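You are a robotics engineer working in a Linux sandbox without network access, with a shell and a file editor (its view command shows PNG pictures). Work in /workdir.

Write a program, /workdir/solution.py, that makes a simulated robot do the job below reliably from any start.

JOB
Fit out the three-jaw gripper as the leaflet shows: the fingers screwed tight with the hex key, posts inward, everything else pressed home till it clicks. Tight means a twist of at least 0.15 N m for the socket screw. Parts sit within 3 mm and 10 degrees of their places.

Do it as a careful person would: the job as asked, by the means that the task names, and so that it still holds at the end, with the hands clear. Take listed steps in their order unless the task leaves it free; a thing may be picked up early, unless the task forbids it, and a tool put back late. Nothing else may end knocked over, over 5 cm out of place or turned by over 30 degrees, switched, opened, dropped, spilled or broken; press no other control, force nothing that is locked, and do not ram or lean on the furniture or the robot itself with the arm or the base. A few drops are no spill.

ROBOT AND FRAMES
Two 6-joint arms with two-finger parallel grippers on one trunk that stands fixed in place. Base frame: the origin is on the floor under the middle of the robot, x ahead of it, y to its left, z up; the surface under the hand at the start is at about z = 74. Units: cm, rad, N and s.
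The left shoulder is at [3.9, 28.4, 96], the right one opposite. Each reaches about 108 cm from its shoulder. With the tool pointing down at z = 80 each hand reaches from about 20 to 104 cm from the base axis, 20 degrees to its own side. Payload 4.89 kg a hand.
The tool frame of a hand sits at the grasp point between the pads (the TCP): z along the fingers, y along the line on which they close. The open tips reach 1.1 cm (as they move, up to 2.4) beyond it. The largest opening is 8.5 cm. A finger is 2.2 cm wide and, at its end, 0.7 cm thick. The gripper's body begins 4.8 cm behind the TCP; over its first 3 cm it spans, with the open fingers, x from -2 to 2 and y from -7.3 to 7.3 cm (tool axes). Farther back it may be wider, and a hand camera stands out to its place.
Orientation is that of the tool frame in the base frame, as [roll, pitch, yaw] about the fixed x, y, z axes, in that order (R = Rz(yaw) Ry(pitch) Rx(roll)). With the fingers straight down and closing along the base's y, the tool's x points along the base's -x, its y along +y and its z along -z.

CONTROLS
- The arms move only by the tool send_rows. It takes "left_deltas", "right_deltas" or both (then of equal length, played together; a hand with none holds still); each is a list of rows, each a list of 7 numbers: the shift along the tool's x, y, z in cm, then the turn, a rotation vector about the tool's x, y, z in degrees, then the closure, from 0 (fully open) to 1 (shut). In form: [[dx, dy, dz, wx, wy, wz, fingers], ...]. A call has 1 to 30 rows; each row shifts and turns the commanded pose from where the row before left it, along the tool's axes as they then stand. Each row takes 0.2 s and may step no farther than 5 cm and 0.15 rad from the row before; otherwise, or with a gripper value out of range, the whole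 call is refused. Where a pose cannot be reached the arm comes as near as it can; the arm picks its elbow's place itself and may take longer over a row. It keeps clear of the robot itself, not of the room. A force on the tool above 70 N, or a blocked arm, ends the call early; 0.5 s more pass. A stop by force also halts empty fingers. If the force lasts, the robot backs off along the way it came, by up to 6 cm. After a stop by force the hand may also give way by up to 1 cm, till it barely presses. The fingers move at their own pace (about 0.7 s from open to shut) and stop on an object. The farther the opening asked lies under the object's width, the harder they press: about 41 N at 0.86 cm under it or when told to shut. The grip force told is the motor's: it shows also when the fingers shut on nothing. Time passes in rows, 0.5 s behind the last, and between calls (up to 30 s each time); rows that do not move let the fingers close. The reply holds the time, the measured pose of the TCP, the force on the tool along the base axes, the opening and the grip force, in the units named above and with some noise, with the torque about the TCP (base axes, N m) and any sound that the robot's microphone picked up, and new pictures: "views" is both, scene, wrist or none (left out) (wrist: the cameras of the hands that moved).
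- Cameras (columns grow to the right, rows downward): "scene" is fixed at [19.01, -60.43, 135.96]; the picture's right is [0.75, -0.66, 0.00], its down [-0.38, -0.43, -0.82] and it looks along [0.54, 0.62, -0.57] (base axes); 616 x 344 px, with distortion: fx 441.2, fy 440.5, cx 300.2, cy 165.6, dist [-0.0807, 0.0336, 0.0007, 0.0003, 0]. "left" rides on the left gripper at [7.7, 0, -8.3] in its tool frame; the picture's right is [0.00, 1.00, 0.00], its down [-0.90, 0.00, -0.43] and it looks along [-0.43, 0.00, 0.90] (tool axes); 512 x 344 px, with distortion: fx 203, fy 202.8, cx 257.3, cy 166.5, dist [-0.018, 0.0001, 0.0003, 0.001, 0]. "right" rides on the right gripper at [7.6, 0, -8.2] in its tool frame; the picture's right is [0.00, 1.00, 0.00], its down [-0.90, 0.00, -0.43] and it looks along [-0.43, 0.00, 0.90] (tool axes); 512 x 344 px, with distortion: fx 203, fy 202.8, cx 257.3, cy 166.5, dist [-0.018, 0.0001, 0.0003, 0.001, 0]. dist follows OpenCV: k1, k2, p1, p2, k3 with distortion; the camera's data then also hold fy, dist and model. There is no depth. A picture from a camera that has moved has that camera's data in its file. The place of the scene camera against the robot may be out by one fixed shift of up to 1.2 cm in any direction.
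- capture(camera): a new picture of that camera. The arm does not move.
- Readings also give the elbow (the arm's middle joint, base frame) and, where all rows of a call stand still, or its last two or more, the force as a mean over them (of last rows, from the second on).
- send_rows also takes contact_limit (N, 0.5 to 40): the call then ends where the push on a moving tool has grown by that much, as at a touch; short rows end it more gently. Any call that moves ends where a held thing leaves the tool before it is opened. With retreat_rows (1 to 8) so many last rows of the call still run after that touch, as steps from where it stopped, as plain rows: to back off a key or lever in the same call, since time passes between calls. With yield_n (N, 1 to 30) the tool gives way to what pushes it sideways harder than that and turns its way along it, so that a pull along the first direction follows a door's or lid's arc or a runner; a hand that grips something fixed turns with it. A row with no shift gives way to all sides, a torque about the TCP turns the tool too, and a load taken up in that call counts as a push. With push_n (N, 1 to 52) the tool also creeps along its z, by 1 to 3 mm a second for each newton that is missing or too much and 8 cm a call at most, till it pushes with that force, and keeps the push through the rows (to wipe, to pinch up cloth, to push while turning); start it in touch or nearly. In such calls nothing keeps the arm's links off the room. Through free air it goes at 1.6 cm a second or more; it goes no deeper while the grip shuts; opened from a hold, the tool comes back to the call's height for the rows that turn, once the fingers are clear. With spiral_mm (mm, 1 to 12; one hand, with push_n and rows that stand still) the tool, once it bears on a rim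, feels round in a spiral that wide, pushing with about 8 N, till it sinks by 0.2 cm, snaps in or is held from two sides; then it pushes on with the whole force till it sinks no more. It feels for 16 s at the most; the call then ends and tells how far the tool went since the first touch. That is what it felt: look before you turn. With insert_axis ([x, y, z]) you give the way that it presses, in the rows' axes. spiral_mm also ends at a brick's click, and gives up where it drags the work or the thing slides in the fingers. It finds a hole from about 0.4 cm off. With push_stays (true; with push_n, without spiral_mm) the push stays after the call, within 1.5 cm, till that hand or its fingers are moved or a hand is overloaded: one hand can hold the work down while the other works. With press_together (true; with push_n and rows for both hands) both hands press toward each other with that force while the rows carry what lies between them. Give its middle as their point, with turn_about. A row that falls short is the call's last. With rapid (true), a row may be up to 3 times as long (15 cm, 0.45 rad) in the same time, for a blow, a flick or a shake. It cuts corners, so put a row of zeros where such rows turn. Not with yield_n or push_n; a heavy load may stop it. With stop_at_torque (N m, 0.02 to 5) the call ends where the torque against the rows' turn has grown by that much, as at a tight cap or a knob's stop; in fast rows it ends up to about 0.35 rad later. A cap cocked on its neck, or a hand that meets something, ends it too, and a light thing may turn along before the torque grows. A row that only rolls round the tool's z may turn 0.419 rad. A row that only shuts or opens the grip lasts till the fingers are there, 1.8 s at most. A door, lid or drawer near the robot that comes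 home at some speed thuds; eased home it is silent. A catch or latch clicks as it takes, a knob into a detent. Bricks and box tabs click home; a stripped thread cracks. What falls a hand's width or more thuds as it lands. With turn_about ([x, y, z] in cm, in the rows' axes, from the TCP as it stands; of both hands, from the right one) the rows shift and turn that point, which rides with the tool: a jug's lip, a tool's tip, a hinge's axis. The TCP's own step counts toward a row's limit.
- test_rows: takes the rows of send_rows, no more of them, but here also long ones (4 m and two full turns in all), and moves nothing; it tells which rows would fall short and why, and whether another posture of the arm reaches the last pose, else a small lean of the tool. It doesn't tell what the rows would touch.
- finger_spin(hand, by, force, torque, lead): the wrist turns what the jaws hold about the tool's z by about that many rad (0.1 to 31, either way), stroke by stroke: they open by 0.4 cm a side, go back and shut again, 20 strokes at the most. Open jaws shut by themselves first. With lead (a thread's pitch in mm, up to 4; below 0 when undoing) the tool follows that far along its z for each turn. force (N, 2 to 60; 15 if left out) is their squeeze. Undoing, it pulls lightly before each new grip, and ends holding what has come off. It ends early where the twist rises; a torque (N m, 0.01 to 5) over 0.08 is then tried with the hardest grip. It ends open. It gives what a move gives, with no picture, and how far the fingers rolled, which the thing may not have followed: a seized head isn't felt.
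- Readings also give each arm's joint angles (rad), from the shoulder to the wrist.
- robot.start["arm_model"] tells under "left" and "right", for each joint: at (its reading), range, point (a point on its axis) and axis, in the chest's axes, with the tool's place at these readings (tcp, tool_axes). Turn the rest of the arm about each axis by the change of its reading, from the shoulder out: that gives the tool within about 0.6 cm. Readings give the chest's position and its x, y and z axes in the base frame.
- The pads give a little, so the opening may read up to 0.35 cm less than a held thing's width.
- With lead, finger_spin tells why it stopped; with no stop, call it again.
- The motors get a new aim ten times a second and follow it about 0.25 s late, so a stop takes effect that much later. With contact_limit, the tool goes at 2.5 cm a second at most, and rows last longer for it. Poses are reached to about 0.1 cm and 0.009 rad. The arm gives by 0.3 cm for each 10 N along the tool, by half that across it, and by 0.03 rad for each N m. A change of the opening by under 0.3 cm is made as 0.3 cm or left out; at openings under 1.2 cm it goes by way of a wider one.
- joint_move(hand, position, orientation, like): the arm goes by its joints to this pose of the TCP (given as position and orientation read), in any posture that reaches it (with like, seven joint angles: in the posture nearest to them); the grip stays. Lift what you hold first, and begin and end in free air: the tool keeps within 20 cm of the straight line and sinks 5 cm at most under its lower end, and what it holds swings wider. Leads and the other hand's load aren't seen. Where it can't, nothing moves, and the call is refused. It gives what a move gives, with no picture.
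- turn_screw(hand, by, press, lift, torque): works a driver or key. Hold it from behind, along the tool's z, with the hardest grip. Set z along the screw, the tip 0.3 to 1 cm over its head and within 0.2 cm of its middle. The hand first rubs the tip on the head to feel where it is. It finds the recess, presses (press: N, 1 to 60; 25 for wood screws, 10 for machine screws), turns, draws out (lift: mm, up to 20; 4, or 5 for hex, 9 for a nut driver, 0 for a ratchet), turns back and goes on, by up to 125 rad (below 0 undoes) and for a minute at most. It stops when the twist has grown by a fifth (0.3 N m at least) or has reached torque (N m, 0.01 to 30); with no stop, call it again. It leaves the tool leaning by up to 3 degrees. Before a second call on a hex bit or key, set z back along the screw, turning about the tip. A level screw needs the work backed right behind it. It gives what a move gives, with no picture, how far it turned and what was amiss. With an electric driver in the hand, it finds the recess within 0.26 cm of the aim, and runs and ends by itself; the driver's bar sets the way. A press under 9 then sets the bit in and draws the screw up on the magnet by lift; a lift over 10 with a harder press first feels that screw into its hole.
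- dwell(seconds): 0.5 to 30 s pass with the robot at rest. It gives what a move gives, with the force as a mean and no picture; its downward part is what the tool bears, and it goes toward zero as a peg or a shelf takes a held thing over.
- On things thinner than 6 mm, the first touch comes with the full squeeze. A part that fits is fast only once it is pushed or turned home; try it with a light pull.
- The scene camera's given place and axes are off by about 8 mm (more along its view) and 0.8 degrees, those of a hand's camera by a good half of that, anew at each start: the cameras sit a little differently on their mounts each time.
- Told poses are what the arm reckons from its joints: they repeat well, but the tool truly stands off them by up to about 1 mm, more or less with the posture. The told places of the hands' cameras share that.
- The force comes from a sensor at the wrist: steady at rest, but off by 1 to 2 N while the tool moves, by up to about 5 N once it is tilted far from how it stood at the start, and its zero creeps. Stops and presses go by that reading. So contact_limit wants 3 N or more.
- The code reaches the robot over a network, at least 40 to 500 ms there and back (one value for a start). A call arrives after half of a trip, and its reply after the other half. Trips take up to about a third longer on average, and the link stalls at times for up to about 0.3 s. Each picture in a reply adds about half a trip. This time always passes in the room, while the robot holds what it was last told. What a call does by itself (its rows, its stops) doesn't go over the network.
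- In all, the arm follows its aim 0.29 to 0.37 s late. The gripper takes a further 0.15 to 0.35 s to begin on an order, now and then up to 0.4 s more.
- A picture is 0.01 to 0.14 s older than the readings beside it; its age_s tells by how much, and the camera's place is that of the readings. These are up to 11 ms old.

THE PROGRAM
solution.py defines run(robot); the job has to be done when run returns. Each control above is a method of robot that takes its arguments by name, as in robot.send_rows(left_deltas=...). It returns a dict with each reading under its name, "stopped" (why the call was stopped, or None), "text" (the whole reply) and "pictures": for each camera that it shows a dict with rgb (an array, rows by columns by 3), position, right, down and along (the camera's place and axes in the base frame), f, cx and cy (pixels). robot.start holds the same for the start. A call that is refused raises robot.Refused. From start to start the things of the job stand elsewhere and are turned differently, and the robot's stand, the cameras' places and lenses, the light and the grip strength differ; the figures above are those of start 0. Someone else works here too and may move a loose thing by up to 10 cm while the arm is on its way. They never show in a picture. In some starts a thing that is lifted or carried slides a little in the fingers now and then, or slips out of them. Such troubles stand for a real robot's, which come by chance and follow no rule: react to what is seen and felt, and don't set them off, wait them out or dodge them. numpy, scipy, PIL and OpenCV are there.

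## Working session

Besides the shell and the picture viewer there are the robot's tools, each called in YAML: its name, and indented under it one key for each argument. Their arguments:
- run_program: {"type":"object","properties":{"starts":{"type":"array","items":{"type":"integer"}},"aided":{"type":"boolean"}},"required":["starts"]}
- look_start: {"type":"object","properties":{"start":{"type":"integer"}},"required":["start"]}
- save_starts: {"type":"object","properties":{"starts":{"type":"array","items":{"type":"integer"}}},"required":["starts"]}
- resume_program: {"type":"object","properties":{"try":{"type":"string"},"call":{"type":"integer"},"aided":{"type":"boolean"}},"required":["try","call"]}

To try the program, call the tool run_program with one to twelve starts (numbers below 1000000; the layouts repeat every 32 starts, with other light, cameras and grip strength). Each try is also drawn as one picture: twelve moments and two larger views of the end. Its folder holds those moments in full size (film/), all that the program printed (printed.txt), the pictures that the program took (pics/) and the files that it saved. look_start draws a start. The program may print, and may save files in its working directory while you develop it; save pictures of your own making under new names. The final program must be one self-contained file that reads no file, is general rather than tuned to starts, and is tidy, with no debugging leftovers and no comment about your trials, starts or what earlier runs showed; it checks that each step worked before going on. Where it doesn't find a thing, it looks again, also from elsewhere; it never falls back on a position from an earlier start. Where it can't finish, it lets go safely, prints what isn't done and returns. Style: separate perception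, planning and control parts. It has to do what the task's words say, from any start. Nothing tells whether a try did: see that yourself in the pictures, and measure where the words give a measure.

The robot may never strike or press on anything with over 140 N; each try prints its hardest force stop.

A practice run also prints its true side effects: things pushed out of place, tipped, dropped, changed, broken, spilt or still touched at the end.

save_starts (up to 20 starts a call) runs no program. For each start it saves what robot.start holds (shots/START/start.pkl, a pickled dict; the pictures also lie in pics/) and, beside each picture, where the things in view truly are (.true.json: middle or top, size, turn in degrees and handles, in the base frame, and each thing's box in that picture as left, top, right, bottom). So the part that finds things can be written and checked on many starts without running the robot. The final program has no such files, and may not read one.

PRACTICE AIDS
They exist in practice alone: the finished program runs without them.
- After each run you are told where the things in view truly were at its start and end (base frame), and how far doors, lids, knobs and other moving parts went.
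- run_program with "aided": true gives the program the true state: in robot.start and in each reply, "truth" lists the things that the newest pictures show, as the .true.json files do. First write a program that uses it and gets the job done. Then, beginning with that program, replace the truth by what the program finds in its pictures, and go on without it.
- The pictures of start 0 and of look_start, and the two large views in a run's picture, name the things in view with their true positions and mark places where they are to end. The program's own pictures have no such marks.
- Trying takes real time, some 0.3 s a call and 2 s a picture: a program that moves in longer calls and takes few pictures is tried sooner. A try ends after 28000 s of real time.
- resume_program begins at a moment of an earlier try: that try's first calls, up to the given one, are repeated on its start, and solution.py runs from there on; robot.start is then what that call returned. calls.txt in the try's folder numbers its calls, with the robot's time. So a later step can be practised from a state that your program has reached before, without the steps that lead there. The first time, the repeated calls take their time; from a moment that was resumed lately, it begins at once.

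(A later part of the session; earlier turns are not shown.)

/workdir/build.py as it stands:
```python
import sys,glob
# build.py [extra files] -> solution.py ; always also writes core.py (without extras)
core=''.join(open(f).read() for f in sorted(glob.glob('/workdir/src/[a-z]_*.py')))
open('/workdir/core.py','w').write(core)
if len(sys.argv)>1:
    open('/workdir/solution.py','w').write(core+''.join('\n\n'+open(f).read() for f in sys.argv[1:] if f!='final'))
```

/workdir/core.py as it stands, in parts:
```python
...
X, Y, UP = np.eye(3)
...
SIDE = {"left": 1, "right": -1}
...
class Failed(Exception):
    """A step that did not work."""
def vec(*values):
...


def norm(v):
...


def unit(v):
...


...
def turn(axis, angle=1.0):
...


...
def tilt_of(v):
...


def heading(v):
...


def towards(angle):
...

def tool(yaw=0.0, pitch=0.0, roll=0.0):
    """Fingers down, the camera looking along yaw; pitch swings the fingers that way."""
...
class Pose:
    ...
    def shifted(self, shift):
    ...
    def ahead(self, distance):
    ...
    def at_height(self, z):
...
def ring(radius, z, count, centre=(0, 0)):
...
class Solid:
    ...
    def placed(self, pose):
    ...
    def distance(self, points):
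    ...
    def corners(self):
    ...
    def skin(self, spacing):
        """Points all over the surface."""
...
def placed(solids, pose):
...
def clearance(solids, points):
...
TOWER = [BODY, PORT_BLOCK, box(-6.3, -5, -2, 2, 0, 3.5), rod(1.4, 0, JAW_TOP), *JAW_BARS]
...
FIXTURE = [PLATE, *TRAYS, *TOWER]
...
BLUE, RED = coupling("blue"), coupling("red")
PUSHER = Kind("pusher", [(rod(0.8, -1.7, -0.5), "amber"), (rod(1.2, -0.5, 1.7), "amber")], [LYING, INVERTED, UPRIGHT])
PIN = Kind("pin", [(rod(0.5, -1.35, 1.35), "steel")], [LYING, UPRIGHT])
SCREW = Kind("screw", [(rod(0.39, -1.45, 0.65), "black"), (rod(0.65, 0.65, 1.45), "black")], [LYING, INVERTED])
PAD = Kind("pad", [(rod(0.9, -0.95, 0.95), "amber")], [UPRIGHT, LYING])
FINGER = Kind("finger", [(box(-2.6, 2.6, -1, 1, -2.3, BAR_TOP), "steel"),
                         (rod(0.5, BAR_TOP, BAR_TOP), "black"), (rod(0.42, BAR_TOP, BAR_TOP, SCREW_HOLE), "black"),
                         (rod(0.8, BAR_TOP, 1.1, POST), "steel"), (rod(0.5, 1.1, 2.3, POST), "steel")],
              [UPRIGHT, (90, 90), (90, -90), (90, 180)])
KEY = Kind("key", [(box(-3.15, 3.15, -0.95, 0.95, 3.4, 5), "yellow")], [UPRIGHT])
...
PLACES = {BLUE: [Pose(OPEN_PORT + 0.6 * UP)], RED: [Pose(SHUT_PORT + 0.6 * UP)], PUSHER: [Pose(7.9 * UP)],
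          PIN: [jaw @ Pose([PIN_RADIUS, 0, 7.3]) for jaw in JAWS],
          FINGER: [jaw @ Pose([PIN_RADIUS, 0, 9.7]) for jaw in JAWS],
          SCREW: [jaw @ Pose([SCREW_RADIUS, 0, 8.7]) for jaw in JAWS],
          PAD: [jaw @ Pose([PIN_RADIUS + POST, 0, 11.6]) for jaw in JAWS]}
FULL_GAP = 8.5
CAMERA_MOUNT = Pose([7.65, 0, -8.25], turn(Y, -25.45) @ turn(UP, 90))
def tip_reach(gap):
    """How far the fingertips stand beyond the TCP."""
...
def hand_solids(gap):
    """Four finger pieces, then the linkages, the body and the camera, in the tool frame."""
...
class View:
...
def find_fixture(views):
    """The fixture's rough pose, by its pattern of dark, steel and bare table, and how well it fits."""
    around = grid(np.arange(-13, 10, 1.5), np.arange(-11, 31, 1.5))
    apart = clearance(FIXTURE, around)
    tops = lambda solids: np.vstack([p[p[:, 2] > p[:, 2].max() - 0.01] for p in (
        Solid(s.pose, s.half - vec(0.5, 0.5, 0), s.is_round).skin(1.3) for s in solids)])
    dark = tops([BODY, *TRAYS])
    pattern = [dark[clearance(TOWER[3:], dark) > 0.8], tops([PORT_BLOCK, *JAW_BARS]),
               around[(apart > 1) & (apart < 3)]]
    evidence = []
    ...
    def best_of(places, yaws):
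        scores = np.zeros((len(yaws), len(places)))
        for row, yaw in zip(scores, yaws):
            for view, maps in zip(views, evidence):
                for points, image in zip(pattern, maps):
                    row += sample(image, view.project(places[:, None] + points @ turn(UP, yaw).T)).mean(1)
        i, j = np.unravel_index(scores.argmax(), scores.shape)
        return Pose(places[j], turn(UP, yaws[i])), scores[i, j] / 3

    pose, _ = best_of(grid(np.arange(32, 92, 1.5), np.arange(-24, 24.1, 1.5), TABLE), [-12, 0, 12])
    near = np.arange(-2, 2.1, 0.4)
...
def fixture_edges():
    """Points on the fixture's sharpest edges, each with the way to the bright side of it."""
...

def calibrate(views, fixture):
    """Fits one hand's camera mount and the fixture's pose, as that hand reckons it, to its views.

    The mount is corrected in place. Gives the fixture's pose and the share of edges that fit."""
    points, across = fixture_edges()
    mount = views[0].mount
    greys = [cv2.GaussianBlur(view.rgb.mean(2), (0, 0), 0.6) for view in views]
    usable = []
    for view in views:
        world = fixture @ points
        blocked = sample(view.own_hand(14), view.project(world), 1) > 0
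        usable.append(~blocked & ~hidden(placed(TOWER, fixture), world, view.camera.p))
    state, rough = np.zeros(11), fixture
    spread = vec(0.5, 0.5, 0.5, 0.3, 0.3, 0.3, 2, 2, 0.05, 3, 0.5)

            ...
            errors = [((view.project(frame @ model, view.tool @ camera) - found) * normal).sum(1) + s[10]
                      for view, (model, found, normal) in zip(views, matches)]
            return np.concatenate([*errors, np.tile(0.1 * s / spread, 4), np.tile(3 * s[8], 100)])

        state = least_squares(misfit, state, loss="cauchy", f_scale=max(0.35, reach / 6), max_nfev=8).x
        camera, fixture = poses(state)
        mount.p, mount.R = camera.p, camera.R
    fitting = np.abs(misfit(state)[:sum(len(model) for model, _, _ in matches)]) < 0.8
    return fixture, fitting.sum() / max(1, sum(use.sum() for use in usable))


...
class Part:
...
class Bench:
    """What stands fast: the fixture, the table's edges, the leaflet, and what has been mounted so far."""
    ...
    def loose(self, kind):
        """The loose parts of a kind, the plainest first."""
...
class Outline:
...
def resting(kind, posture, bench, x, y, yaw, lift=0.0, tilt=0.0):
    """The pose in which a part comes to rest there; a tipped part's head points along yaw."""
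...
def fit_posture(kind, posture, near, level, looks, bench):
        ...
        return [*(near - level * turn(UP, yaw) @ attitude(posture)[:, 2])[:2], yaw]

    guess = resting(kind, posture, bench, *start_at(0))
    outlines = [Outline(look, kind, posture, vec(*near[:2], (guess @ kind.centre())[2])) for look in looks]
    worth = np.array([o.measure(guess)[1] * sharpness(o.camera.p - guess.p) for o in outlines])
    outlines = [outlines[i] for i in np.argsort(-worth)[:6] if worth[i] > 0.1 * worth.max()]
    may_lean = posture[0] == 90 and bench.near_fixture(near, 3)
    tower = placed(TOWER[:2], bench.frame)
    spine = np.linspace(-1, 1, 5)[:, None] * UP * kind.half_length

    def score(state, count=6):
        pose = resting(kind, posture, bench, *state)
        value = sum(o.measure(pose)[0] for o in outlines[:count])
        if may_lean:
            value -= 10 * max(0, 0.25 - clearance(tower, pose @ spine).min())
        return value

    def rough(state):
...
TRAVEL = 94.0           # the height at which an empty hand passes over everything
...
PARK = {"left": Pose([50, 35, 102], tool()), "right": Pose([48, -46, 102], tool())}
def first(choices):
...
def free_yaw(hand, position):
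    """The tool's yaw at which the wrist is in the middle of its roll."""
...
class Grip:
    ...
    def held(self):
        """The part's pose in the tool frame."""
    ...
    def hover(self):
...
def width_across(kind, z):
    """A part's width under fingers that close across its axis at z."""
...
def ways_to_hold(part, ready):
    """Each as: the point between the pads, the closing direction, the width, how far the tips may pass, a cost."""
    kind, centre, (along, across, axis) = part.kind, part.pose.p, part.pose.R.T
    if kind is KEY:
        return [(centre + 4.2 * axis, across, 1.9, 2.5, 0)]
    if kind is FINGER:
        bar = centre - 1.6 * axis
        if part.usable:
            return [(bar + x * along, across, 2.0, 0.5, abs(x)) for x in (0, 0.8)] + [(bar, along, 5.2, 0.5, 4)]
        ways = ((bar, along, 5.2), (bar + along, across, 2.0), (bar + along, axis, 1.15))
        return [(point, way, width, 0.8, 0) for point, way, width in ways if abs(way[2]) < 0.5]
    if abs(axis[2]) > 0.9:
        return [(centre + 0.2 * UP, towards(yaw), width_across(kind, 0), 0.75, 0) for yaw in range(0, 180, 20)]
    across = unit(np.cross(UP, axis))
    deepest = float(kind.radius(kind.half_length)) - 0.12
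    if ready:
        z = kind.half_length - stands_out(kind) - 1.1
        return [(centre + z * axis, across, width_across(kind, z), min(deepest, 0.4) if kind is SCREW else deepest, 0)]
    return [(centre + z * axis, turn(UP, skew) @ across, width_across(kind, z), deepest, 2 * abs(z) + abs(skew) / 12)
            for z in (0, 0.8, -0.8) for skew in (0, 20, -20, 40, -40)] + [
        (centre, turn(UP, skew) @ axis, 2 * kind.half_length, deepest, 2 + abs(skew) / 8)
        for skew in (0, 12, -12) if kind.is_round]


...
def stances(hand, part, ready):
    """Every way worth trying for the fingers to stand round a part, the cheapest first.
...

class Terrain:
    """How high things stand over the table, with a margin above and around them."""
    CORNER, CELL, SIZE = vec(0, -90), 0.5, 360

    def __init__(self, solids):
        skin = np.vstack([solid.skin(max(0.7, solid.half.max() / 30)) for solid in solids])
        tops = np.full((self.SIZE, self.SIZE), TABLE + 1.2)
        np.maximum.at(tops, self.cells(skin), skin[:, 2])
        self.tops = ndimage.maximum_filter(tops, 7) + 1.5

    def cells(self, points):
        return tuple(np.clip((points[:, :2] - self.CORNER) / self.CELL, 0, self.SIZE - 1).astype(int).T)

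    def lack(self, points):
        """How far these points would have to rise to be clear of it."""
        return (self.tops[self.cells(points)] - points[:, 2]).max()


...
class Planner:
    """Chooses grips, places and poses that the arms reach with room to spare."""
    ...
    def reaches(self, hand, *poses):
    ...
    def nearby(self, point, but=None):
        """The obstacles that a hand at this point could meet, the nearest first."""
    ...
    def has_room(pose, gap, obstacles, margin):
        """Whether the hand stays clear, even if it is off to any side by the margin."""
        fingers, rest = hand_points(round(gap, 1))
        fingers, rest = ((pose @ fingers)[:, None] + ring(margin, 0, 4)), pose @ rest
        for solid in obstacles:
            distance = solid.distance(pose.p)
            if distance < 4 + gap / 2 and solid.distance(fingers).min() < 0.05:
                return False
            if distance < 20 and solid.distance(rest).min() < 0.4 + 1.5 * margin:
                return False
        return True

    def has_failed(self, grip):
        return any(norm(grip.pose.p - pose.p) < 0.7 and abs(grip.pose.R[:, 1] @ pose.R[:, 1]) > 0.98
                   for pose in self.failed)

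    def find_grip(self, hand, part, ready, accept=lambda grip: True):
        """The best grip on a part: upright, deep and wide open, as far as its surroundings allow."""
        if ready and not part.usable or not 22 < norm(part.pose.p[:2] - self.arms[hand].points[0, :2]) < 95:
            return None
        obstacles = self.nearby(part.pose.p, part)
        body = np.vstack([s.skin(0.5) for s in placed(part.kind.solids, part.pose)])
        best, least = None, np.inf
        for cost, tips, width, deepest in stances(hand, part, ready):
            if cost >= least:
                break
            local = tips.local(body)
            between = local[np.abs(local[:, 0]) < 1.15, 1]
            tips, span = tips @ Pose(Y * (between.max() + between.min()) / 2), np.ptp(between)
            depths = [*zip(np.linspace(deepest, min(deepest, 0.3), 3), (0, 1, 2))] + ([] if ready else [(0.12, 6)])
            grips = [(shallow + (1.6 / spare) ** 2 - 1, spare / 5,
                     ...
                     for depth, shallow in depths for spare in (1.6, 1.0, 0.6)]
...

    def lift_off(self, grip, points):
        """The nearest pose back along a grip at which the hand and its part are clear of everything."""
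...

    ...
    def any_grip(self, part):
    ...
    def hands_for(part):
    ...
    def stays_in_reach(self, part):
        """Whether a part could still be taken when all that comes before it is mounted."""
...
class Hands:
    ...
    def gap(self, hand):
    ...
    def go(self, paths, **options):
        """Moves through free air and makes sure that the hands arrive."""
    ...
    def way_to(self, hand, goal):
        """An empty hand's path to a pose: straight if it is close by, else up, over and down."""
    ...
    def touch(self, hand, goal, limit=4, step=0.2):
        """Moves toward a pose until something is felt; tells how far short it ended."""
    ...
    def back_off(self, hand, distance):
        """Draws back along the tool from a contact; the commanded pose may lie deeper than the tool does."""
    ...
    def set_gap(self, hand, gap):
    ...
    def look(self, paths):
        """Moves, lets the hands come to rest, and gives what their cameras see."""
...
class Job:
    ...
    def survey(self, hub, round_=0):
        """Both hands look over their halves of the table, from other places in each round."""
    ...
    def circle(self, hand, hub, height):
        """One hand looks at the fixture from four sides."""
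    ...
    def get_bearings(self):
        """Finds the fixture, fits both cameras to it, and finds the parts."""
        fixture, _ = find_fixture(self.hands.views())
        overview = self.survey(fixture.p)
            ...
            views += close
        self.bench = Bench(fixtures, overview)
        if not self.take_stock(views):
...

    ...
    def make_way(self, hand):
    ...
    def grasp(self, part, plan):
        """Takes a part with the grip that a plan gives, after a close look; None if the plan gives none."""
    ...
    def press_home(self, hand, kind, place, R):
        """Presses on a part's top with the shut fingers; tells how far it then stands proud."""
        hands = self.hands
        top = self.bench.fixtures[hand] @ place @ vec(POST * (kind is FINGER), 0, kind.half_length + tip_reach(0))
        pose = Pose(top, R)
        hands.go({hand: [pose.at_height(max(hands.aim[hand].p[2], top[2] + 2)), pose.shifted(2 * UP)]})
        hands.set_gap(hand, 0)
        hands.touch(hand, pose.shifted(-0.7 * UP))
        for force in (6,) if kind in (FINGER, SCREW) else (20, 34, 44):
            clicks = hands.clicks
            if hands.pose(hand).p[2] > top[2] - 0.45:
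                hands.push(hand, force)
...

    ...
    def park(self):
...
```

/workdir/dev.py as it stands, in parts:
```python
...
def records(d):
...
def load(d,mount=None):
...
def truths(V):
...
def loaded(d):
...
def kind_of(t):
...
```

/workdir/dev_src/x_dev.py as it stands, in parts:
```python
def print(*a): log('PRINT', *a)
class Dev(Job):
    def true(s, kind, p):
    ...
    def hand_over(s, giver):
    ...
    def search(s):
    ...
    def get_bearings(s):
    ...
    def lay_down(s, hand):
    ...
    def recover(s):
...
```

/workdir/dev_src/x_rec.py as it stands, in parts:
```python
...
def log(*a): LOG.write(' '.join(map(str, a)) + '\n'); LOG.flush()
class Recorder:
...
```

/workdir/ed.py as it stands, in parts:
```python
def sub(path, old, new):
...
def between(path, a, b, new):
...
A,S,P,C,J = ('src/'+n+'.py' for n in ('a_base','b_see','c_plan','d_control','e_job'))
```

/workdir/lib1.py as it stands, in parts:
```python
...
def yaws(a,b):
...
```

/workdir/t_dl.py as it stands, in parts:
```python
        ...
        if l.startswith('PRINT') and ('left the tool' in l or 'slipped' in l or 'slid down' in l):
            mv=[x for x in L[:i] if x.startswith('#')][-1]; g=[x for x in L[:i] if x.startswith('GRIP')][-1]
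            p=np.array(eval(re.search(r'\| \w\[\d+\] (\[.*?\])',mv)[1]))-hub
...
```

```bash
cd /workdir; sed -i "s/g=\[x for x in L\[:i\] if x.startswith('GRIP')\]\[-1\]/g=(['a b c']+[x for x in L[:i] if x.startswith('GRIP')])[-1]/" t_dl.py; python3 t_dl.py '023_*' '025_*' '026_*' '027_*'
```

```text
023_start0 c[-15,14,11] c[-8,-19,20] c[-20,7,20] c[-6,16,10] c[-19,9,12]
023_start16 c[2,-13,11] c[8,36,11] c[5,-30,22]
023_start6 c[12,5,6]
023_start7 c[-10,-1,20] c[-11,-7,20] c[13,-15,11] c[6,-15,15]
023_start8 c[-4,-7,20]
023_start9 c[-15,-9,20]
025_start0 pin[-16,11,5]
025_start11 blue[2,38,28] red[-11,17,6]
025_start16 key[7,-28,15]
025_start21 pusher[-11,-16,6] pin[3,6,12] pin[-17,9,6]
025_start29 pad[-16,-12,6]
025_start30 key[-17,-4,13] pad[-18,-2,6]
025_start7 screw[-16,-2,5]
025_start8 pin[-19,-9,5]
025_start9 screw[-8,11,8]
026_start16 finger[2,-19,6] key[4,-8,17]
026_start21 pin[-3,-7,13]
026_start29 finger[-13,-32,6]
026_start37 red[-18,14,5] finger[-13,-24,6]
026_start52 screw[-8,-12,6] screw[-9,-5,11]
026_start8 finger[-3,-6,13]
026_start9 finger[-1,-26,6] screw[9,-22,5]
027_start21 pin[-20,18,5] screw[1,-11,9] screw[-15,9,5] screw[-18,10,5]
027_start36 pin[-3,9,12] finger[-2,4,16]
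027_start38 pin[-3,-12,7]
027_start42 pin[-16,20,6]
027_start47 pin[-19,-5,6]
```

```bash
cd /workdir; cat t_hard.py; cat ed.py; ls dev_src; cat dev_src/x_drop.py 2>/dev/null
```

```text
from dev import *
ims=[]
for d in DIRS:
    V,F,M,OK=calibrated(d); T=truths(V)
    for t in T:
        if 'screw' in t['name'] and 'holder' not in t['name'] and t['centre'][2]>74.7:
            P=vec(*t['centre']); c=[]
            for v in V:
                u=v.project(P); dist=norm(v.camera.p-P)
                if 15<u[0]<497 and 15<u[1]<330 and not v.own_hand()[int(u[1]),int(u[0])]:
                    hid=hidden(placed(TOWER,F[v.hand]),P[None],v.camera.p)[0]
                    c.append((hid,dist,v))
            c.sort(key=lambda x:x[:2]); row=[]
            for hid,dist,v in c[:6]:
                g=np.log(cv2.GaussianBlur(v.rgb,(0,0),0.6)+3); u=v.project(P); m=np.median(g[max(0,int(u[1])-10):int(u[1])+10,max(0,int(u[0])-10):int(u[0])+10])
                r=3*203/v.camera.local(P)[2]
                row.append(patch(v,P,r=r,s=75/r,img=(g-m)*110+110,text=f"{d.split('start')[1]} {v.tag[:3]} {np.exp(m)-3:.0f} {F[v.hand].local(P)[:2].round(1)}"))
            while len(row)<6: row.append(row[0]*0)
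            ims+=row
tile(ims,12,'v/m.png')
def sub(path, old, new):
    s = open(path).read(); assert s.count(old) == 1, (path, old[:60], s.count(old)); open(path, 'w').write(s.replace(old, new))
def between(path, a, b, new):
    s = open(path).read(); i = s.index(a); j = s.index(b, i); open(path, 'w').write(s[:i] + new + s[j:])
A,S,P,C,J = ('src/'+n+'.py' for n in ('a_base','b_see','c_plan','d_control','e_job'))
x_all.py
x_collect.py
x_dev.py
x_drop.py
x_job.py
x_key.py
x_reach.py
x_rec.py
x_state.py
def run(robot):
    robot = Recorder(robot); job = Dev(robot); H = job.hands
    rng = np.random.default_rng(int(abs(robot.start['left_position'][0]) * 100))
    try:
        job.get_bearings(); B, P = job.bench, job.planner
        todo = [p for k in (FINGER, PAD, PUSHER, BLUE, RED, SCREW, PIN, KEY) for p in [q for q in B.parts if q.kind is k][:3 if k in (FINGER, PAD) else 1]]
        for i, part in enumerate(todo):
            try:
                kind = part.kind
                grip = job.grasp(part, (lambda p: P.find_grip('right', p, True)) if kind is KEY else P.any_grip)
                if grip is None: continue
                hand = grip.hand
                spots = [s for s in P.open_spots(hand) if B.frame.local(s)[0] > -19] or P.open_spots(hand)
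                spot = spots[rng.integers(min(12, len(spots)))]
                lean = (rng.uniform(-55, 30), rng.uniform(-30, 30)) if i % 2 else (0, 0)
                z = rng.uniform(84, 93) + 5 * (kind is KEY)
                H.travel(hand, Pose([*spot[:2], z], tool(free_yaw(hand, spot) + 45 * SIDE[hand], *lean)))
                H.set_gap(hand, H.gap(hand) + 1.0); del job.held[hand]; H.headway[hand] = TRAVEL
                robot.tag = 'dropped'; H.opening[hand] = FULL_GAP
                H.look({hand: [Pose([*spot[:2], 99], tool(free_yaw(hand, spot)))]})
                known = [p.pose.p for p in B.parts]
                new = [t for t in robot.truth if kind_of(t) is kind and min(norm(vec(*t['centre']) - k) for k in known) > 0.7]
                log('DROP', kind.name, 'from', np.round(B.frame.local(vec(*spot[:2], z)), 1), np.round(lean), [(np.round(B.frame.local(vec(*t['centre'])), 1), t['tilt'], t['yaw']) for t in new])
                for t in new[:1]:
                    B.parts.append(Part(kind, Pose(t['centre']), 0.5))
            except job.troubles as e:
                log('PRINT', e); job.held.clear(); job.recover()
        robot.tag = 'search'; hub = B.frame.p; seen = []
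        for v in (job.survey(hub), job.circle('left', hub, 90.5)): pass
        robot.tag = 'close'
        for part in [p for p in B.parts if p.quality == 0.5]:
            for hand in P.hands_for(part):
                pose = Pose(part.pose.p + 9.5 * UP, tool(free_yaw(hand, part.pose.p) + rng.uniform(-90, 90)))
                if P.reaches(hand, pose) and P.has_room(pose, 4, P.nearby(pose.p, part), 1):
                    job.make_way(hand); H.opening[hand] = 4; H.look({hand: H.way_to(hand, pose)}); break
    except Exception:
        log(traceback.format_exc())
```

```bash
cd /workdir; cp -r src src_v3; cat > e1.py <<'EOF'
from ed import *
# calibration from several starting places
sub(S,'''def calibrate(views, fixture):
    """Fits one hand's camera mount and the fixture's pose, as that hand reckons it, to its views.

    The mount is corrected in place. Gives the fixture's pose and the share of edges that fit."""
    points, across = fixture_edges()
    mount = views[0].mount
''','''def fit_edges(views, fixture):
    """Fits one hand's camera mount and the fixture's pose, as that hand reckons it, to its views.

    Gives the share of edges that fit, the fixture's pose and the mount."""
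    points, across = fixture_edges()
    mount = views[0].mount
    mount.p, mount.R = CAMERA_MOUNT.p, CAMERA_MOUNT.R
''')
sub(S,'''    return fixture, fitting.sum() / max(1, sum(use.sum() for use in usable))
''','''    return fitting.sum() / max(1, sum(use.sum() for use in usable)), fixture, camera


def calibrate(views, rough):
    """Corrects a hand's camera mount in place, trying all round the fixture's rough pose; gives the exact pose."""
    fits = [fit_edges(views, rough.shifted(shift)) for shift in [0, *ring(1, 0, 6)]]
    share, fixture, camera = max(fits, key=lambda fit: fit[0])
    if share < 0.6:
        raise Failed("the gripper's body was not made out")
    views[0].mount.p, views[0].mount.R = camera.p, camera.R
    return fixture
''')
sub(S,'''    """The fixture's rough pose, by its pattern of dark, steel and bare table, and how well it fits."""''','''    """The fixture's rough pose, by its pattern of dark, steel and bare table."""''')
sub(S,'''        return Pose(places[j], turn(UP, yaws[i])), scores[i, j] / 3

    pose, _ = best_of(''','''        return Pose(places[j], turn(UP, yaws[i]))

    pose = best_of(''')
between(J,'''        fixture, _ = find_fixture(self.hands.views())''','''        self.bench = Bench(''','''        hands = self.hands
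        views = hands.views() or hands.look({hand: hands.way_to(hand, PARK[hand]) for hand in SIDE})
        overview = self.survey(find_fixture(views).p)
        fixture, fixtures, views = find_fixture(overview[4:]), {}, list(overview)
        for hand in SIDE:
            close = self.circle(hand, fixture.p, 86.5)
            fixtures[hand] = calibrate(close + [view for view in overview[4:] if view.hand == hand], fixture)
            views += close
''')
EOF
python3 e1.py; python3 build.py; cat > t_cal2.py <<'EOF'
from dev import *
from multiprocessing import Pool
def one(d):
    V,mount=load(d); t0=time.time()
    fx=find_fixture([v for v in V if v.i==0]); ov=[v for v in V if 1<=v.i<=4]; f2=find_fixture(ov[4:]); s=f"{d[5:]:12s} {time.time()-t0:.0f}s"
    for h,rng in (('left',range(5,9)),('right',range(9,13))):
        close=[v for v in V if v.i in rng and v.hand==h]+[v for v in ov[4:] if v.hand==h]
        fits=[fit_edges(close,f2.shifted(sh)) for sh in [0,*ring(1,0,6)]]
        best=max(fits,key=lambda f:f[0])
        if h=='left': s+=f" start {(fx.p-best[1].p)[:2].round(1)} {heading(fx.R[:,0]):.0f} ov {(f2.p-best[1].p)[:2].round(1)} {heading(f2.R[:,0]):.0f}"
        s+=f" | {best[1].p[:2].round(2)} "+' '.join(f'{f[0]*100:.0f}' for f in fits)
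    return s
if __name__=='__main__':
    cv2.setNumThreads(1)
    with Pool(2) as p:
        for o in p.imap(one,[d for a in sys.argv[1:] for d in sorted(glob.glob('runs/'+a))]): print(o,flush=True)
EOF
export OMP_NUM_THREADS=1 OPENBLAS_NUM_THREADS=1; timeout 550 python3 t_cal2.py '027_*' '026_*'
```

```text
027_start21  1s start [0.1 0.3] 0 ov [-0.3  0.3] 0 | [52.51  2.03] 94 94 95 41 94 94 94 | [52.45  2.07] 92 92 92 21 92 92 92
027_start35  1s start [-0.4 -0.9] 0 ov [-0.4 -0.5] 0 | [57.49  2.03] 94 92 94 94 94 22 93 | [57.5   1.99] 95 94 95 96 18 15 96
027_start36  1s start [-0.3  0.4] 0 ov [-0.3 -0. ] 0 | [52.48 -2.99] 89 88 89 89 89 89 89 | [52.49 -3.  ] 87 85 86 86 87 87 86
027_start38  1s start [-0.3  0.3] 0 ov [0.1 0.3] 0 | [52.49  2.  ] 92 90 20 92 92 92 91 | [52.46  2.05] 90 89 18 90 90 90 89
027_start39  1s start [0.2 0.3] 0 ov [-0.1 -0.1] 0 | [47.54  2.02] 92 92 92 92 91 91 92 | [47.4   1.99] 89 88 89 89 89 89 89
027_start42  1s start [ 0.1 -0.8] 0 ov [-0.3 -0.4] 0 | [52.49  1.93] 88 88 87 87 88 19 88 | [52.49  2.05] 87 86 86 87 17 45 86
027_start43  1s start [ 0.2 -0.4] 0 ov [ 0.3 -0.4] 0 | [47.47 -2.97] 93 92 93 93 93 93 19 | [47.5  -3.02] 96 94 95 96 96 96 20
027_start44  1s start [-0.1  0.4] 0 ov [-0.1 -0.4] 0 | [62.53 -2.98] 95 94 95 95 95 17 95 | [62.44 -3.  ] 93 91 92 93 92 21 91
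027_start45  1s start [-0.1  0. ] 0 ov [-0.1  0. ] 0 | [47.54 -3.02] 93 91 92 92 92 92 92 | [47.47 -2.98] 91 89 90 91 90 90 90
027_start46  1s start [0.  0.4] 0 ov [0.4 0.4] 0 | [57.49 -3.01] 93 17 20 93 94 94 92 | [57.5  -2.99] 90 44 43 90 90 90 89
027_start47  1s start [ 0.1 -0.1] 0 ov [ 0.1 -0.1] 0 | [52.5   2.04] 92 90 91 91 91 91 91 | [52.49  1.98] 91 90 90 90 90 91 91
027_start49  1s start [-0.3 -1.2] 0 ov [-0.3 -0.4] 0 | [67.47  1.94] 91 90 91 91 24 46 22 | [67.5   1.99] 92 90 92 92 92 19 92
026_start16  1s start [0.1 0.3] 0 ov [0.1 0.3] 0 | [52.54  2.01] 96 95 97 97 97 96 96 | [52.46  1.94] 95 94 19 95 95 96 95
026_start21  1s start [0.1 0.3] 0 ov [-0.3  0.3] 0 | [52.51  2.03] 95 94 95 20 95 94 94 | [52.47  2.08] 93 93 93 19 94 94 93
026_start27  1s start [-0.6 -0. ] 0 ov [-0.6 -0. ] 0 | [52.55 -3.  ] 91 89 91 46 21 29 90 | [52.5  -3.01] 92 91 91 32 17 47 92
026_start29  1s start [ 0.2 -1. ] 0 ov [ 0.3 -0.6] 0 | [47.51  2.06] 93 91 93 93 93 92 17 | [47.49  1.99] 96 95 96 96 97 96 20
026_start33  1s start [-0.5 -0.5] 0 ov [-0.5 -0.5] 0 | [62.5  -2.94] 93 91 93 93 93 20 93 | [62.53 -2.99] 93 91 92 92 92 20 92
026_start34  1s start [-0.5 -0.5] 0 ov [-0.5 -0.5] 0 | [47.49  2.  ] 92 90 91 91 27 18 91 | [47.51  2.  ] 90 89 89 90 46 28 89
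026_start35  1s start [-0.4 -0.9] 0 ov [-0.4 -0.5] 0 | [57.5   2.04] 95 93 94 94 95 24 94 | [57.51  2.  ] 95 94 95 95 18 13 95
026_start36  1s start [-0.3  0.4] 0 ov [-0.3  0. ] 0 | [52.48 -3.  ] 89 88 90 89 89 89 88 | [52.5 -3. ] 86 84 86 86 86 86 86
026_start37  1s start [-0.2  0.1] 0 ov [-0.2  0.1] 0 | [62.57  7.02] 91 90 91 91 91 91 91 | [62.48  7.01] 91 90 91 44 91 91 91
026_start52  1s start [-0.6 -0.5] 0 ov [-0.6 -0.1] 0 | [52.5   2.01] 92 91 92 92 16 92 92 | [52.49  2.02] 89 87 89 31 18 45 89
026_start8   1s start [-0.4 -0.4] 0 ov [0. 0.] 0 | [57.49 -3.02] 90 88 89 90 90 91 89 | [57.49 -2.97] 87 86 86 87 87 88 87
026_start9   1s start [-0.1  0.3] 0 ov [-0.1  0.3] 0 | [47.53 -2.92] 93 91 92 28 92 92 92 | [47.48 -2.92] 90 88 90 25 90 89 89
```

```bash
cd /workdir; cat > e2.py <<'EOF'
from ed import *
sub(S,'if share < 0.6:','if share < 0.65:')
# a screw's shank may lie under the body's foot
sub(S,'''    spine = np.linspace(-1, 1, 5)[:, None] * UP * kind.half_length
''','''    spine = np.linspace(0.6 if kind is SCREW else -1, 1, 5)[:, None] * UP * kind.half_length  # a shank may slip under
''')
sub(P,'''    return [(centre + z * axis, turn(UP, skew) @ across, width_across(kind, z), deepest, 2 * abs(z) + abs(skew) / 12)
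            for z in (0, 0.8, -0.8) for skew in (0, 20, -20, 40, -40)] + [
        (centre, turn(UP, skew) @ axis, 2 * kind.half_length, deepest, 2 + abs(skew) / 8)
        for skew in (0, 12, -12) if kind.is_round]
''','''    end = kind.half_length - 0.15
    crosswise = [*itertools.product((0, 0.8, -0.8), (0, 20, -20, 40, -40)), (end, 0), (-end, 0)]
    return [(centre + z * axis, turn(UP, skew) @ across, width_across(kind, z), deepest,
             2 * abs(z) + abs(skew) * (1 + abs(z)) / 12) for z, skew in crosswise] + [
        (centre, turn(UP, skew) @ axis, 2 * kind.half_length, deepest, 2 + abs(skew) / 8)
        for skew in (0, 12, -12) if kind.is_round]
''')
sub(P,'''            if distance < 20 and solid.distance(rest).min() < 0.4 + 1.5 * margin:''','''            if distance < 20 and solid.distance(rest).min() < min(0.4 + 1.5 * margin, 0.1 + 4 * margin):''')
between(P,'''        best, least = None, np.inf
        for cost, tips''','''    def lift_off''','''        sunk = min(clearance(obstacles, body).min(), 0)
        allowances = [(1.6, 0.32, 0), (1.0, 0.2, 1.5), (0.6, 0.12, 6)]     # spare opening, margin, cost
        allowances += [] if ready else [(1.6, 0.03, 9), (0.6, 0.03, 14)]
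        best, least = None, np.inf
        for cost, tips, width, deepest in stances(hand, part, ready):
            if cost >= least:
                break
            local = tips.local(body)
            between = local[np.abs(local[:, 0]) < 1.15, 1]
            tips, span = tips @ Pose(Y * (between.max() + between.min()) / 2), np.ptp(between)
            depths = [*zip(np.linspace(deepest, min(deepest, 0.3), 3), (0, 1, 2))] + ([] if ready else [(0.12, 6)])
            grips = [(shallow + tight, margin,
                      Grip(hand, part, tips.ahead(depth - tip_reach(width)), width, min(span + spare, FULL_GAP), ready))
                     for depth, shallow in depths for spare, margin, tight in allowances]
            _, margin, easiest = grips[-1]
            if not (self.has_room(easiest.pose, easiest.opening, obstacles, margin) and accept(easiest)
                    and self.reaches(hand, easiest.pose, easiest.hover.at_height(TRAVEL))):
                continue
            for dearer, margin, grip in sorted(grips, key=lambda choice: choice[0]):
                way_out = [grip.pose.ahead(-2), grip.pose.ahead(-5), grip.hover, grip.hover.shifted(4 * UP)]
                if (cost + dearer < least and not self.has_failed(grip.pose)
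                        and self.has_room(grip.pose, width, obstacles, 0)
                        and all(self.has_room(pose, grip.opening, obstacles, margin) for pose in [grip.pose, *way_out])
                        and all(clearance(obstacles, body + pose.p - grip.pose.p).min() > sunk for pose in way_out)):
                    best, least = grip, cost + dearer
        return best

    def find_nudge(self, part):
        """A stroke of the shut fingertips that pushes a hemmed-in part to where it has more room.

        Gives the hand and the poses at which the stroke begins and ends."""
        obstacles, centre = self.nearby(part.pose.p, part), part.pose.p
        body = np.vstack([solid.skin(0.3) for solid in placed(part.kind.solids, part.pose)])
        walls = [solid for solid in obstacles if solid.corners()[:, 2].max() > body[:, 2].min() + 0.45]
        tips, steps, choices = np.vstack([s.corners() for s in hand_solids(0)[:4]]), np.arange(-5, 0, 0.25), []
        for course in range(0, 360, 15):
            room = clearance(walls, body + np.linspace(0, NUDGE, 7)[:, None, None] * towards(course)).min(1)
            if room.min() > room[0] - 0.15 and room[-1] > room[0] + 0.5:
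                choices += [(abs(side) + (abs(pitch) + abs(roll)) / 15 + (yaw % 180) / 90 - 2 * min(room[-1], 2),
                             towards(course), tool(course + 90 + yaw, pitch, roll), side)
                            for yaw, pitch, roll, side in NUDGE_STANCES]
        for _, way, R, side in sorted(choices, key=lambda choice: choice[0]):
            points = tips @ R.T
            level = Pose(centre + side * np.cross(UP, way) - tip_reach(0) * R[:, 2], R)
            floor = self.bench.floor(level.p + points + np.arange(-2, NUDGE)[:, None, None] * way).max()
            level = level.at_height(floor + 0.12 - points[:, 2].min())
            apart = clearance(hand_solids(0)[:4], level.local(body - steps[:, None, None] * way)).min(1)
            if apart[0] < 0.4 or apart.min() > -0.15:
                continue
            start = level.shifted(steps[np.argmax(apart < 0.4) - 1] * way)
            stroke = [start.shifted(distance * way) for distance in np.linspace(0, NUDGE + 0.5, 5)]
            poses = stroke + [pose.ahead(-back) for pose in (start, stroke[-1]) for back in (2, 5, 8)]
            if not self.has_failed(start) and all(self.has_room(pose, 0, obstacles, 0.12) for pose in poses):
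                for hand in self.hands_for(part):
                    if self.reaches(hand, start, stroke[-1], start.ahead(-8).at_height(TRAVEL)):
                        return hand, start, stroke[-1]
        return None

''')
sub(P,'''    def has_failed(self, grip):
        return any(norm(grip.pose.p - pose.p) < 0.7 and abs(grip.pose.R[:, 1] @ pose.R[:, 1]) > 0.98
                   for pose in self.failed)
''','''    def has_failed(self, pose):
        return any(norm(pose.p - other.p) < 0.7 and abs(pose.R[:, 1] @ other.R[:, 1]) > 0.98 for other in self.failed)
''')
sub(P,'''class Terrain:''','''NUDGE = 3.5             # how far a hemmed-in part is pushed
NUDGE_STANCES = list(itertools.product((0, 90, 180, 270), (0, 12, -12, 24, -24, 36, -36), (0, 20, -20),
                                       (0, 0.5, -0.5, 1, -1, 1.3, -1.3)))      # yaw, pitch, roll, offset to the side


class Terrain:''')
EOF
python3 e2.py; python3 build.py; cat > t_feas.py <<'EOF'
from dev import *
from multiprocessing import Pool
import core
def setup(d):
    V,B=loaded(d); r=records(d)[0][2]; T=truths([v for v in V if v.tag=='bearings'])
    k=[t for t in T if kind_of(t) is KEY][0]; B.key=Part(KEY,Pose(k['centre'])); B.parts=[]
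    return B,Planner(B,r)
def one(a):
    d,seed=a; B,P=setup(d); rng=np.random.default_rng(seed); out=[]
    for it in range(int(sys.argv[1])):
        kind=[PIN,PIN,SCREW,SCREW,BLUE,PUSHER,PAD,FINGER][rng.integers(8)]; ks=list(PLACES)
        B.mounted=[Part(k,B.frame@pl) for k in ks[:ks.index(kind)] for pl in PLACES[k]]+[Part(kind,B.frame@pl) for pl in PLACES[kind][:rng.integers(len(PLACES[kind]))]]
        posture=kind.postures[0] if kind not in (PAD,FINGER) else kind.postures[rng.integers(len(kind.postures))]
        while True:
            p=B.frame@vec(rng.uniform(-14,11),rng.uniform(-12,31),0); pose=resting(kind,posture,B,*p[:2],rng.uniform(0,360))
            part=Part(kind,pose,0.5,posture); body=np.vstack([s.skin(0.3) for s in part.solids])
            walls=[s for s in placed(FIXTURE,B.frame) if s.corners()[:,2].max()>body[:,2].min()+0.45]
            c=clearance(walls,body).min()
            if 0<c<0.35 and clearance(placed(FIXTURE,B.frame),body).min()>-0.05: break
        B.parts=[part]; t=time.time(); g=P.any_grip(part); t1=time.time(); n=P.find_nudge(part); t2=time.time()
        s=f"{kind.name[:6]:6s} {posture} {B.frame.local(pose.p).round(1)} head {heading(part.axis):.0f} tilt {tilt_of(part.axis):.0f} grip {'-' if g is None else str(g.held.p.round(1))+f' lean{tilt_of(-g.pose.R[:,2]):.0f} o{g.opening-g.width:.1f}'} {t1-t:.1f}s nudge {'-' if n is None else f'{heading(n[2].p-n[1].p):.0f} lean{tilt_of(-n[1].R[:,2]):.0f}'} {t2-t1:.1f}s"
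        out.append((g is not None,n is not None,s))
    return out
if __name__=='__main__':
    cv2.setNumThreads(1)
    with Pool(2) as p: R=sum(p.map(one,[('runs/027_start44',1),('runs/027_start39',2)]),[])
    for g,n,s in R:
        if not g: print(s)
    print(len(R),'grip',sum(g for g,n,s in R),'nudge',sum(n for g,n,s in R),'neither',sum(not g and not n for g,n,s in R))
    open('feas.txt','w').write('\n'.join(s for g,n,s in R))
EOF
export OMP_NUM_THREADS=1 OPENBLAS_NUM_THREADS=1; time timeout 570 python3 t_feas.py 50
```

```text
blue c (90, 0) [-4.8 -5.9  1.6] head -19 tilt 90 grip - 6.8s nudge - 23.9s
100 grip 99 nudge 93 neither 1
real	2m29.010s
user	4m5.458s
sys	0m0.864s
```

```bash
cd /workdir; grep -E "lean[2-9][0-9] o|o0\.[0-9] |nudge -" feas.txt | cut -c1-150 | head -50
```

```text
screw  (90, 0) [ 6.1 -3.8  1.4] head 29 tilt 83 grip [ 1.2 -0.5  2.6] lean24 o2.1 3.5s nudge -105 lean24 2.8s
finger (90, 90) [-6.9 20.2  1.8] head 159 tilt 70 grip [0.8 0.  0.7] lean0 o1.6 0.1s nudge - 0.3s
pusher (90, 0) [8.1 1.6 1.4] head 8 tilt 98 grip [ 0.7 -0.   1.7] lean12 o1.6 0.3s nudge -45 lean12 4.1s
pin    (90, 0) [-6.9 23.5  0.5] head -91 tilt 90 grip [0.7 0.  2. ] lean0 o1.0 0.3s nudge - 4.8s
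pad    (0, 0) [ 6.7 22.9  0.9] head 0 tilt 0 grip [0.7 0.  2.3] lean20 o1.4 2.7s nudge 0 lean0 0.3s
screw  (90, 0) [8.3 6.  0.6] head 95 tilt 83 grip [-2.   0.   2.4] lean16 o1.6 3.0s nudge -60 lean0 0.4s
screw  (90, 0) [-6.8 21.6  1.3] head 7 tilt 114 grip [ 0.7 -0.   1.9] lean0 o0.9 0.1s nudge -75 lean0 0.2s
pin    (90, 0) [-11.8   3.9   0.5] head 118 tilt 90 grip [-1.3 -0.4  2. ] lean0 o2.2 2.1s nudge -105 lean0 2.3s
screw  (90, 0) [-8.6  9.4  0.6] head 35 tilt 83 grip [-0.7  0.1  2.1] lean48 o2.9 3.7s nudge 60 lean0 0.4s
pin    (90, 0) [ 6.6 21.4  0.5] head 88 tilt 90 grip [0.7 0.  2. ] lean0 o1.0 0.3s nudge - 9.7s
blue c (90, 0) [-6.8 19.   0.8] head 48 tilt 90 grip [0.  0.  1.6] lean0 o1.6 0.1s nudge -90 lean0 0.2s
finger (90, 180) [-6.  22.1  2.5] head 115 tilt 92 grip [1.7 0.  2.3] lean12 o1.6 0.0s nudge - 0.3s
screw  (90, 0) [ 0.5 -8.9  0.9] head -136 tilt 101 grip [0.7 0.  1.9] lean36 o2.7 2.6s nudge -150 lean12 1.5s
pusher (90, 0) [ 4.8 -5.9  2. ] head -146 tilt 90 grip [0.7 0.  1.6] lean12 o1.6 0.8s nudge -120 lean12 3.6s
pad    (90, 0) [-12.4  24.    0.9] head -10 tilt 90 grip [-1.2 -0.   1.3] lean48 o1.6 0.5s nudge 135 lean0 0.3s
pad    (90, 0) [-4.2 20.4  0.9] head -129 tilt 90 grip [-0.7  0.   1.6] lean0 o2.4 0.8s nudge -105 lean0 0.4s
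finger (90, 180) [-6.  25.1  3.1] head 147 tilt 78 grip [1.8 0.  2.2] lean0 o1.6 0.0s nudge - 0.2s
pusher (90, 0) [-12.4   4.    1.2] head -49 tilt 90 grip [-0.7  0.   2.1] lean12 o1.6 0.5s nudge -135 lean0 0.5s
screw  (90, 0) [8.9 3.2 0.6] head 150 tilt 83 grip [-0.7 -0.4  2.1] lean24 o1.8 2.5s nudge -45 lean0 0.3s
pin    (90, 0) [ 7.4 26.1  0.5] head -160 tilt 90 grip [ 0.7 -0.   2. ] lean0 o1.6 0.1s nudge -60 lean0 0.4s
pusher (90, 0) [-10.3  -9.2   1.4] head -115 tilt 97 grip [0.  0.  1.3] lean0 o1.6 0.1s nudge -60 lean0 0.4s
pad    (0, 0) [ 4.  -9.1  0.9] head 0 tilt 0 grip [-0.7  0.   1.8] lean0 o1.6 0.2s nudge -135 lean0 0.4s
screw  (90, 0) [-11.4  29.6   0.6] head 148 tilt 83 grip [-0.8  0.   2. ] lean0 o1.5 0.1s nudge -165 lean0 0.3s
screw  (90, 0) [ 6.2 -8.4  1.1] head 132 tilt 63 grip [0.7 0.  2.2] lean0 o1.5 0.2s nudge -120 lean0 0.3s
pin    (90, 0) [-6.2 19.9  0.5] head -26 tilt 90 grip [ 0.7 -0.   2. ] lean0 o1.6 0.1s nudge -90 lean0 0.1s
pusher (90, 0) [-0.6  7.8  2. ] head -164 tilt 90 grip [-0.7 -0.   1.6] lean24 o1.6 0.9s nudge 165 lean0 1.3s
pin    (90, 0) [-0.1 13.4  0.5] head 59 tilt 90 grip [-1.5 -0.   2. ] lean0 o1.6 0.3s nudge -30 lean0 0.3s
pad    (0, 0) [ 1.1 -7.2  1.7] head 0 tilt 0 grip [-0.6  0.   2.1] lean24 o1.6 1.1s nudge -150 lean12 1.3s
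pad    (90, 0) [ 5.3 -9.2  0.9] head 67 tilt 90 grip [1.5 0.  1.9] lean8 o1.6 1.6s nudge -135 lean0 0.4s
pin    (90, 0) [-7.2 18.7  0.5] head 85 tilt 90 grip [0.7 0.2 2. ] lean0 o2.2 0.1s nudge -105 lean0 0.3s
blue c (90, 0) [  4.6 -10.2   0.8] head -108 tilt 90 grip [-0.7  0.   1.7] lean0 o1.6 0.1s nudge -150 lean0 0.3s
blue c (90, 0) [-7.6  6.9  1.6] head 80 tilt 90 grip [ 0.  -0.1  2.1] lean24 o2.2 1.4s nudge 30 lean0 1.0s
pin    (90, 0) [-1.7 -9.   1. ] head 112 tilt 71 grip [-0.7  0.1  2. ] lean0 o2.1 0.4s nudge -30 lean12 1.6s
screw  (90, 0) [ 4.2 14.   0.6] head -30 tilt 83 grip [ 0.7 -0.4  2. ] lean0 o2.4 0.8s nudge -150 lean0 0.6s
pad    (90, 0) [ 8.7 -1.8  0.9] head 62 tilt 90 grip [ 0.6 -0.   2.7] lean36 o2.1 3.3s nudge 60 lean12 0.6s
blue c (90, 0) [-4.8 -5.9  1.6] head -19 tilt 90 grip - 6.8s nudge - 23.9s
blue c (90, 0) [-8.  18.3  0.8] head -5 tilt 90 grip [1.6 0.  1.7] lean0 o1.6 0.2s nudge -135 lean0 0.3s
pad    (0, 0) [-1.6  7.   1.7] head 0 tilt 0 grip [-0.6  0.   2.3] lean24 o1.0 2.3s nudge 165 lean24 4.5s
screw  (90, 0) [-5.4  5.7  1.4] head -71 tilt 83 grip [-1.3  0.   2.4] lean12 o1.6 2.7s nudge - 8.2s
screw  (90, 0) [ 7.6 -6.3  1.1] head 165 tilt 63 grip [-0.   0.1  2.1] lean25 o1.6 1.4s nudge 30 lean0 0.4s
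pin    (90, 0) [ 8.6 -7.1  0.5] head 178 tilt 90 grip [1.5 0.  2. ] lean0 o1.6 0.3s nudge -90 lean12 0.4s
blue c (90, 0) [-4.4 19.4  0.8] head -70 tilt 90 grip [-0.7  0.   1.6] lean0 o1.8 0.4s nudge -105 lean0 0.2s
finger (90, -90) [-11.7 -10.7   0.9] head -48 tilt 95 grip [1.6 0.  1.5] lean14 o1.8 0.1s nudge -60 lean0 0.5s
pin    (90, 0) [-5.7 -8.8  0.5] head 175 tilt 90 grip [-0.7  0.   2. ] lean0 o0.6 1.9s nudge -165 lean24 5.7s
screw  (90, 0) [-1.2 -9.4  0.6] head 17 tilt 83 grip [-0.7  0.   1.9] lean1 o1.8 1.2s nudge -150 lean0 0.7s
pin    (90, 0) [-0.4 -9.4  0.5] head 44 tilt 90 grip [-0.7 -0.1  2. ] lean0 o2.8 0.5s nudge -30 lean24 3.0s
screw  (90, 0) [-6.5 -9.8  0.6] head 126 tilt 83 grip [ 0.  -0.1  2. ] lean0 o2.9 1.0s nudge -45 lean0 0.4s
pusher (90, 0) [-7.5 -6.3  2. ] head -163 tilt 90 grip [0.  0.  2.2] lean48 o1.3 4.6s nudge -30 lean12 11.1s
finger (0, 0) [10.  -6.2  2.3] head 0 tilt 0 grip [-0.   0.   0.4] lean24 o1.6 0.2s nudge 60 lean0 0.6s
pin    (90, 0) [ 2.2 -9.5  0.5] head 66 tilt 90 grip [-0.7 -0.2  2. ] lean0 o2.2 0.3s nudge -30 lean12 1.6s
```

```bash
cd /workdir; cat > e3.py <<'EOF'
from ed import *
between(J,'''    def relocate(self, part):''','''    def hand_over(self''','''    def nudge(self, part):
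        """Pushes a part away from what hems it in; tells whether there was a way to."""
        stroke = self.planner.find_nudge(part)
        if stroke is None:
            return False
        hands, (hand, start, end) = self.hands, stroke
        self.planner.failed.append(start)
        self.make_way(hand)
        hands.opening[hand] = 0
        hands.go({hand: hands.way_to(hand, start.ahead(-8)) + [start.ahead(-5)]})
        if hands.touch(hand, start, 4, 0.35) < 0.3:
            hands.touch(hand, end, 6, 0.3)
        hands.back_off(hand, 8)
        return True

    def relocate(self, part):
        """Moves a part to open table. One that cannot be gripped, or was missed twice, is nudged instead."""
        misses = sum(norm(pose.p - part.pose.p) < 5 for pose in self.planner.failed)
        if misses % 3 != 2 and (grip := self.grasp(part, self.planner.any_grip)):
            self.lay_down(grip.hand)
            if part.usable:
                return
        elif not self.nudge(part):
            self.planner.failed.append(part.pose)
            raise Failed(f"there is no room to grip the {part.kind.name}")
        self.bench.disturbed = True
        self.search()

''')
between(J,'''        bench = self.bench
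        for part in [p for p in bench.parts if clearance(TOWER''','''    def park(self''','''        bench = self.bench
        for _ in range(10):
            near = [part for part in bench.parts if clearance(TOWER, bench.frame.local(part.pose.p)) < 5]
            part = first(part for part in near if part.kind in PLACES and not self.planner.stays_in_reach(part))
            if part is None:
                return
            self.relocate(part)

''')
EOF
python3 e3.py; python3 build.py; cat > dev_src/x_top.py <<'EOF'
def run(robot):
    robot = Recorder(robot); job = Dev(robot); H = job.hands
    rng = np.random.default_rng(int(abs(robot.start['left_position'][0]) * 100))
    try:
        job.get_bearings(); B, P = job.bench, job.planner
        near = sorted([p for p in B.parts if p.kind is not KEY], key=lambda p: clearance(FIXTURE[1:], B.frame.local(p.pose.p)) - 2 * (p.kind in (PIN, SCREW)))[:3]
        for part in near:
            try:
                n = P.find_nudge(part)
                if n is None: log('NUDGE none', part.kind.name, B.frame.local(part.pose.p).round(1)); continue
                job.nudge(part); hand = n[0]; robot.tag = 'nudged'; H.opening[hand] = FULL_GAP
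                H.look({hand: [H.aim[hand].ahead(-3)]}); t = job.true(part.kind, part.pose.p + 2 * unit(n[2].p - n[1].p))
                c = vec(*t['centre']) if t else vec(0, 0, 0)
                log('NUDGE', part.kind.name, 'from', B.frame.local(part.pose.p).round(1), 'head', round(heading(part.axis)), 'course', round(heading(n[2].p - n[1].p)), 'lean', round(float(tilt_of(-n[1].R[:, 2]))), 'to', B.frame.local(c).round(1), 'moved', round(float(norm(c - part.pose.p)), 1), 'dir', round(heading(c - part.pose.p)), t and t['tilt'])
                B.parts.remove(part); B.parts.append(Part(part.kind, Pose(c), 0.05))
            except job.troubles as e:
                log('PRINT', e); job.recover()
        kinds = [PIN, SCREW, [FINGER, PAD, PUSHER, FINGER, BLUE][rng.integers(5)]]; rng.shuffle(kinds)
        for kind, angle in zip(kinds, (60, 180, 300)):
            try:
                part = first(p for p in B.loose(kind) if p.quality > 0.1)
                grip = part and job.grasp(part, P.any_grip)
                if not grip: continue
                hand = grip.hand; held = job.held[hand][1]
                spot = B.frame @ (towards(angle + rng.uniform(-15, 15)) * rng.uniform(3, 4.2) + 6 * UP)
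                turned = Pose(R=tool(free_yaw(hand, spot) + rng.uniform(-80, 80)))
                pose = turned.shifted(spot - turned @ held.p + UP * (rng.uniform(2.2, 3.5) + 1.5 * (kind is FINGER)))
                H.go({hand: H.way_to(hand, pose.at_height(TRAVEL))}); H.touch(hand, pose, 4, 0.5)
                H.set_gap(hand, H.gap(hand) + 1.0); del job.held[hand]; H.back_off(hand, 6)
                log('DROP', kind.name, B.frame.local(spot).round(1))
            except job.troubles as e:
                log('PRINT', e); job.held.clear(); job.recover()
        robot.tag = 'search'; hub = B.frame.p
        job.survey(hub); job.circle('left', hub, 90.5); job.survey(hub, 1); job.circle('right', hub, 88.5)
        log('TOP', [(t['name'], B.frame.local(vec(*t['centre'])).round(1).tolist(), t['tilt']) for t in robot.truth if t['centre'][2] > 77.5 and 'key' not in t['name']])
    except Exception:
        log(traceback.format_exc())
EOF
python3 build.py dev_src/x_rec.py dev_src/x_dev.py dev_src/x_top.py && python3 lint.py
```

```text
(no output)
```

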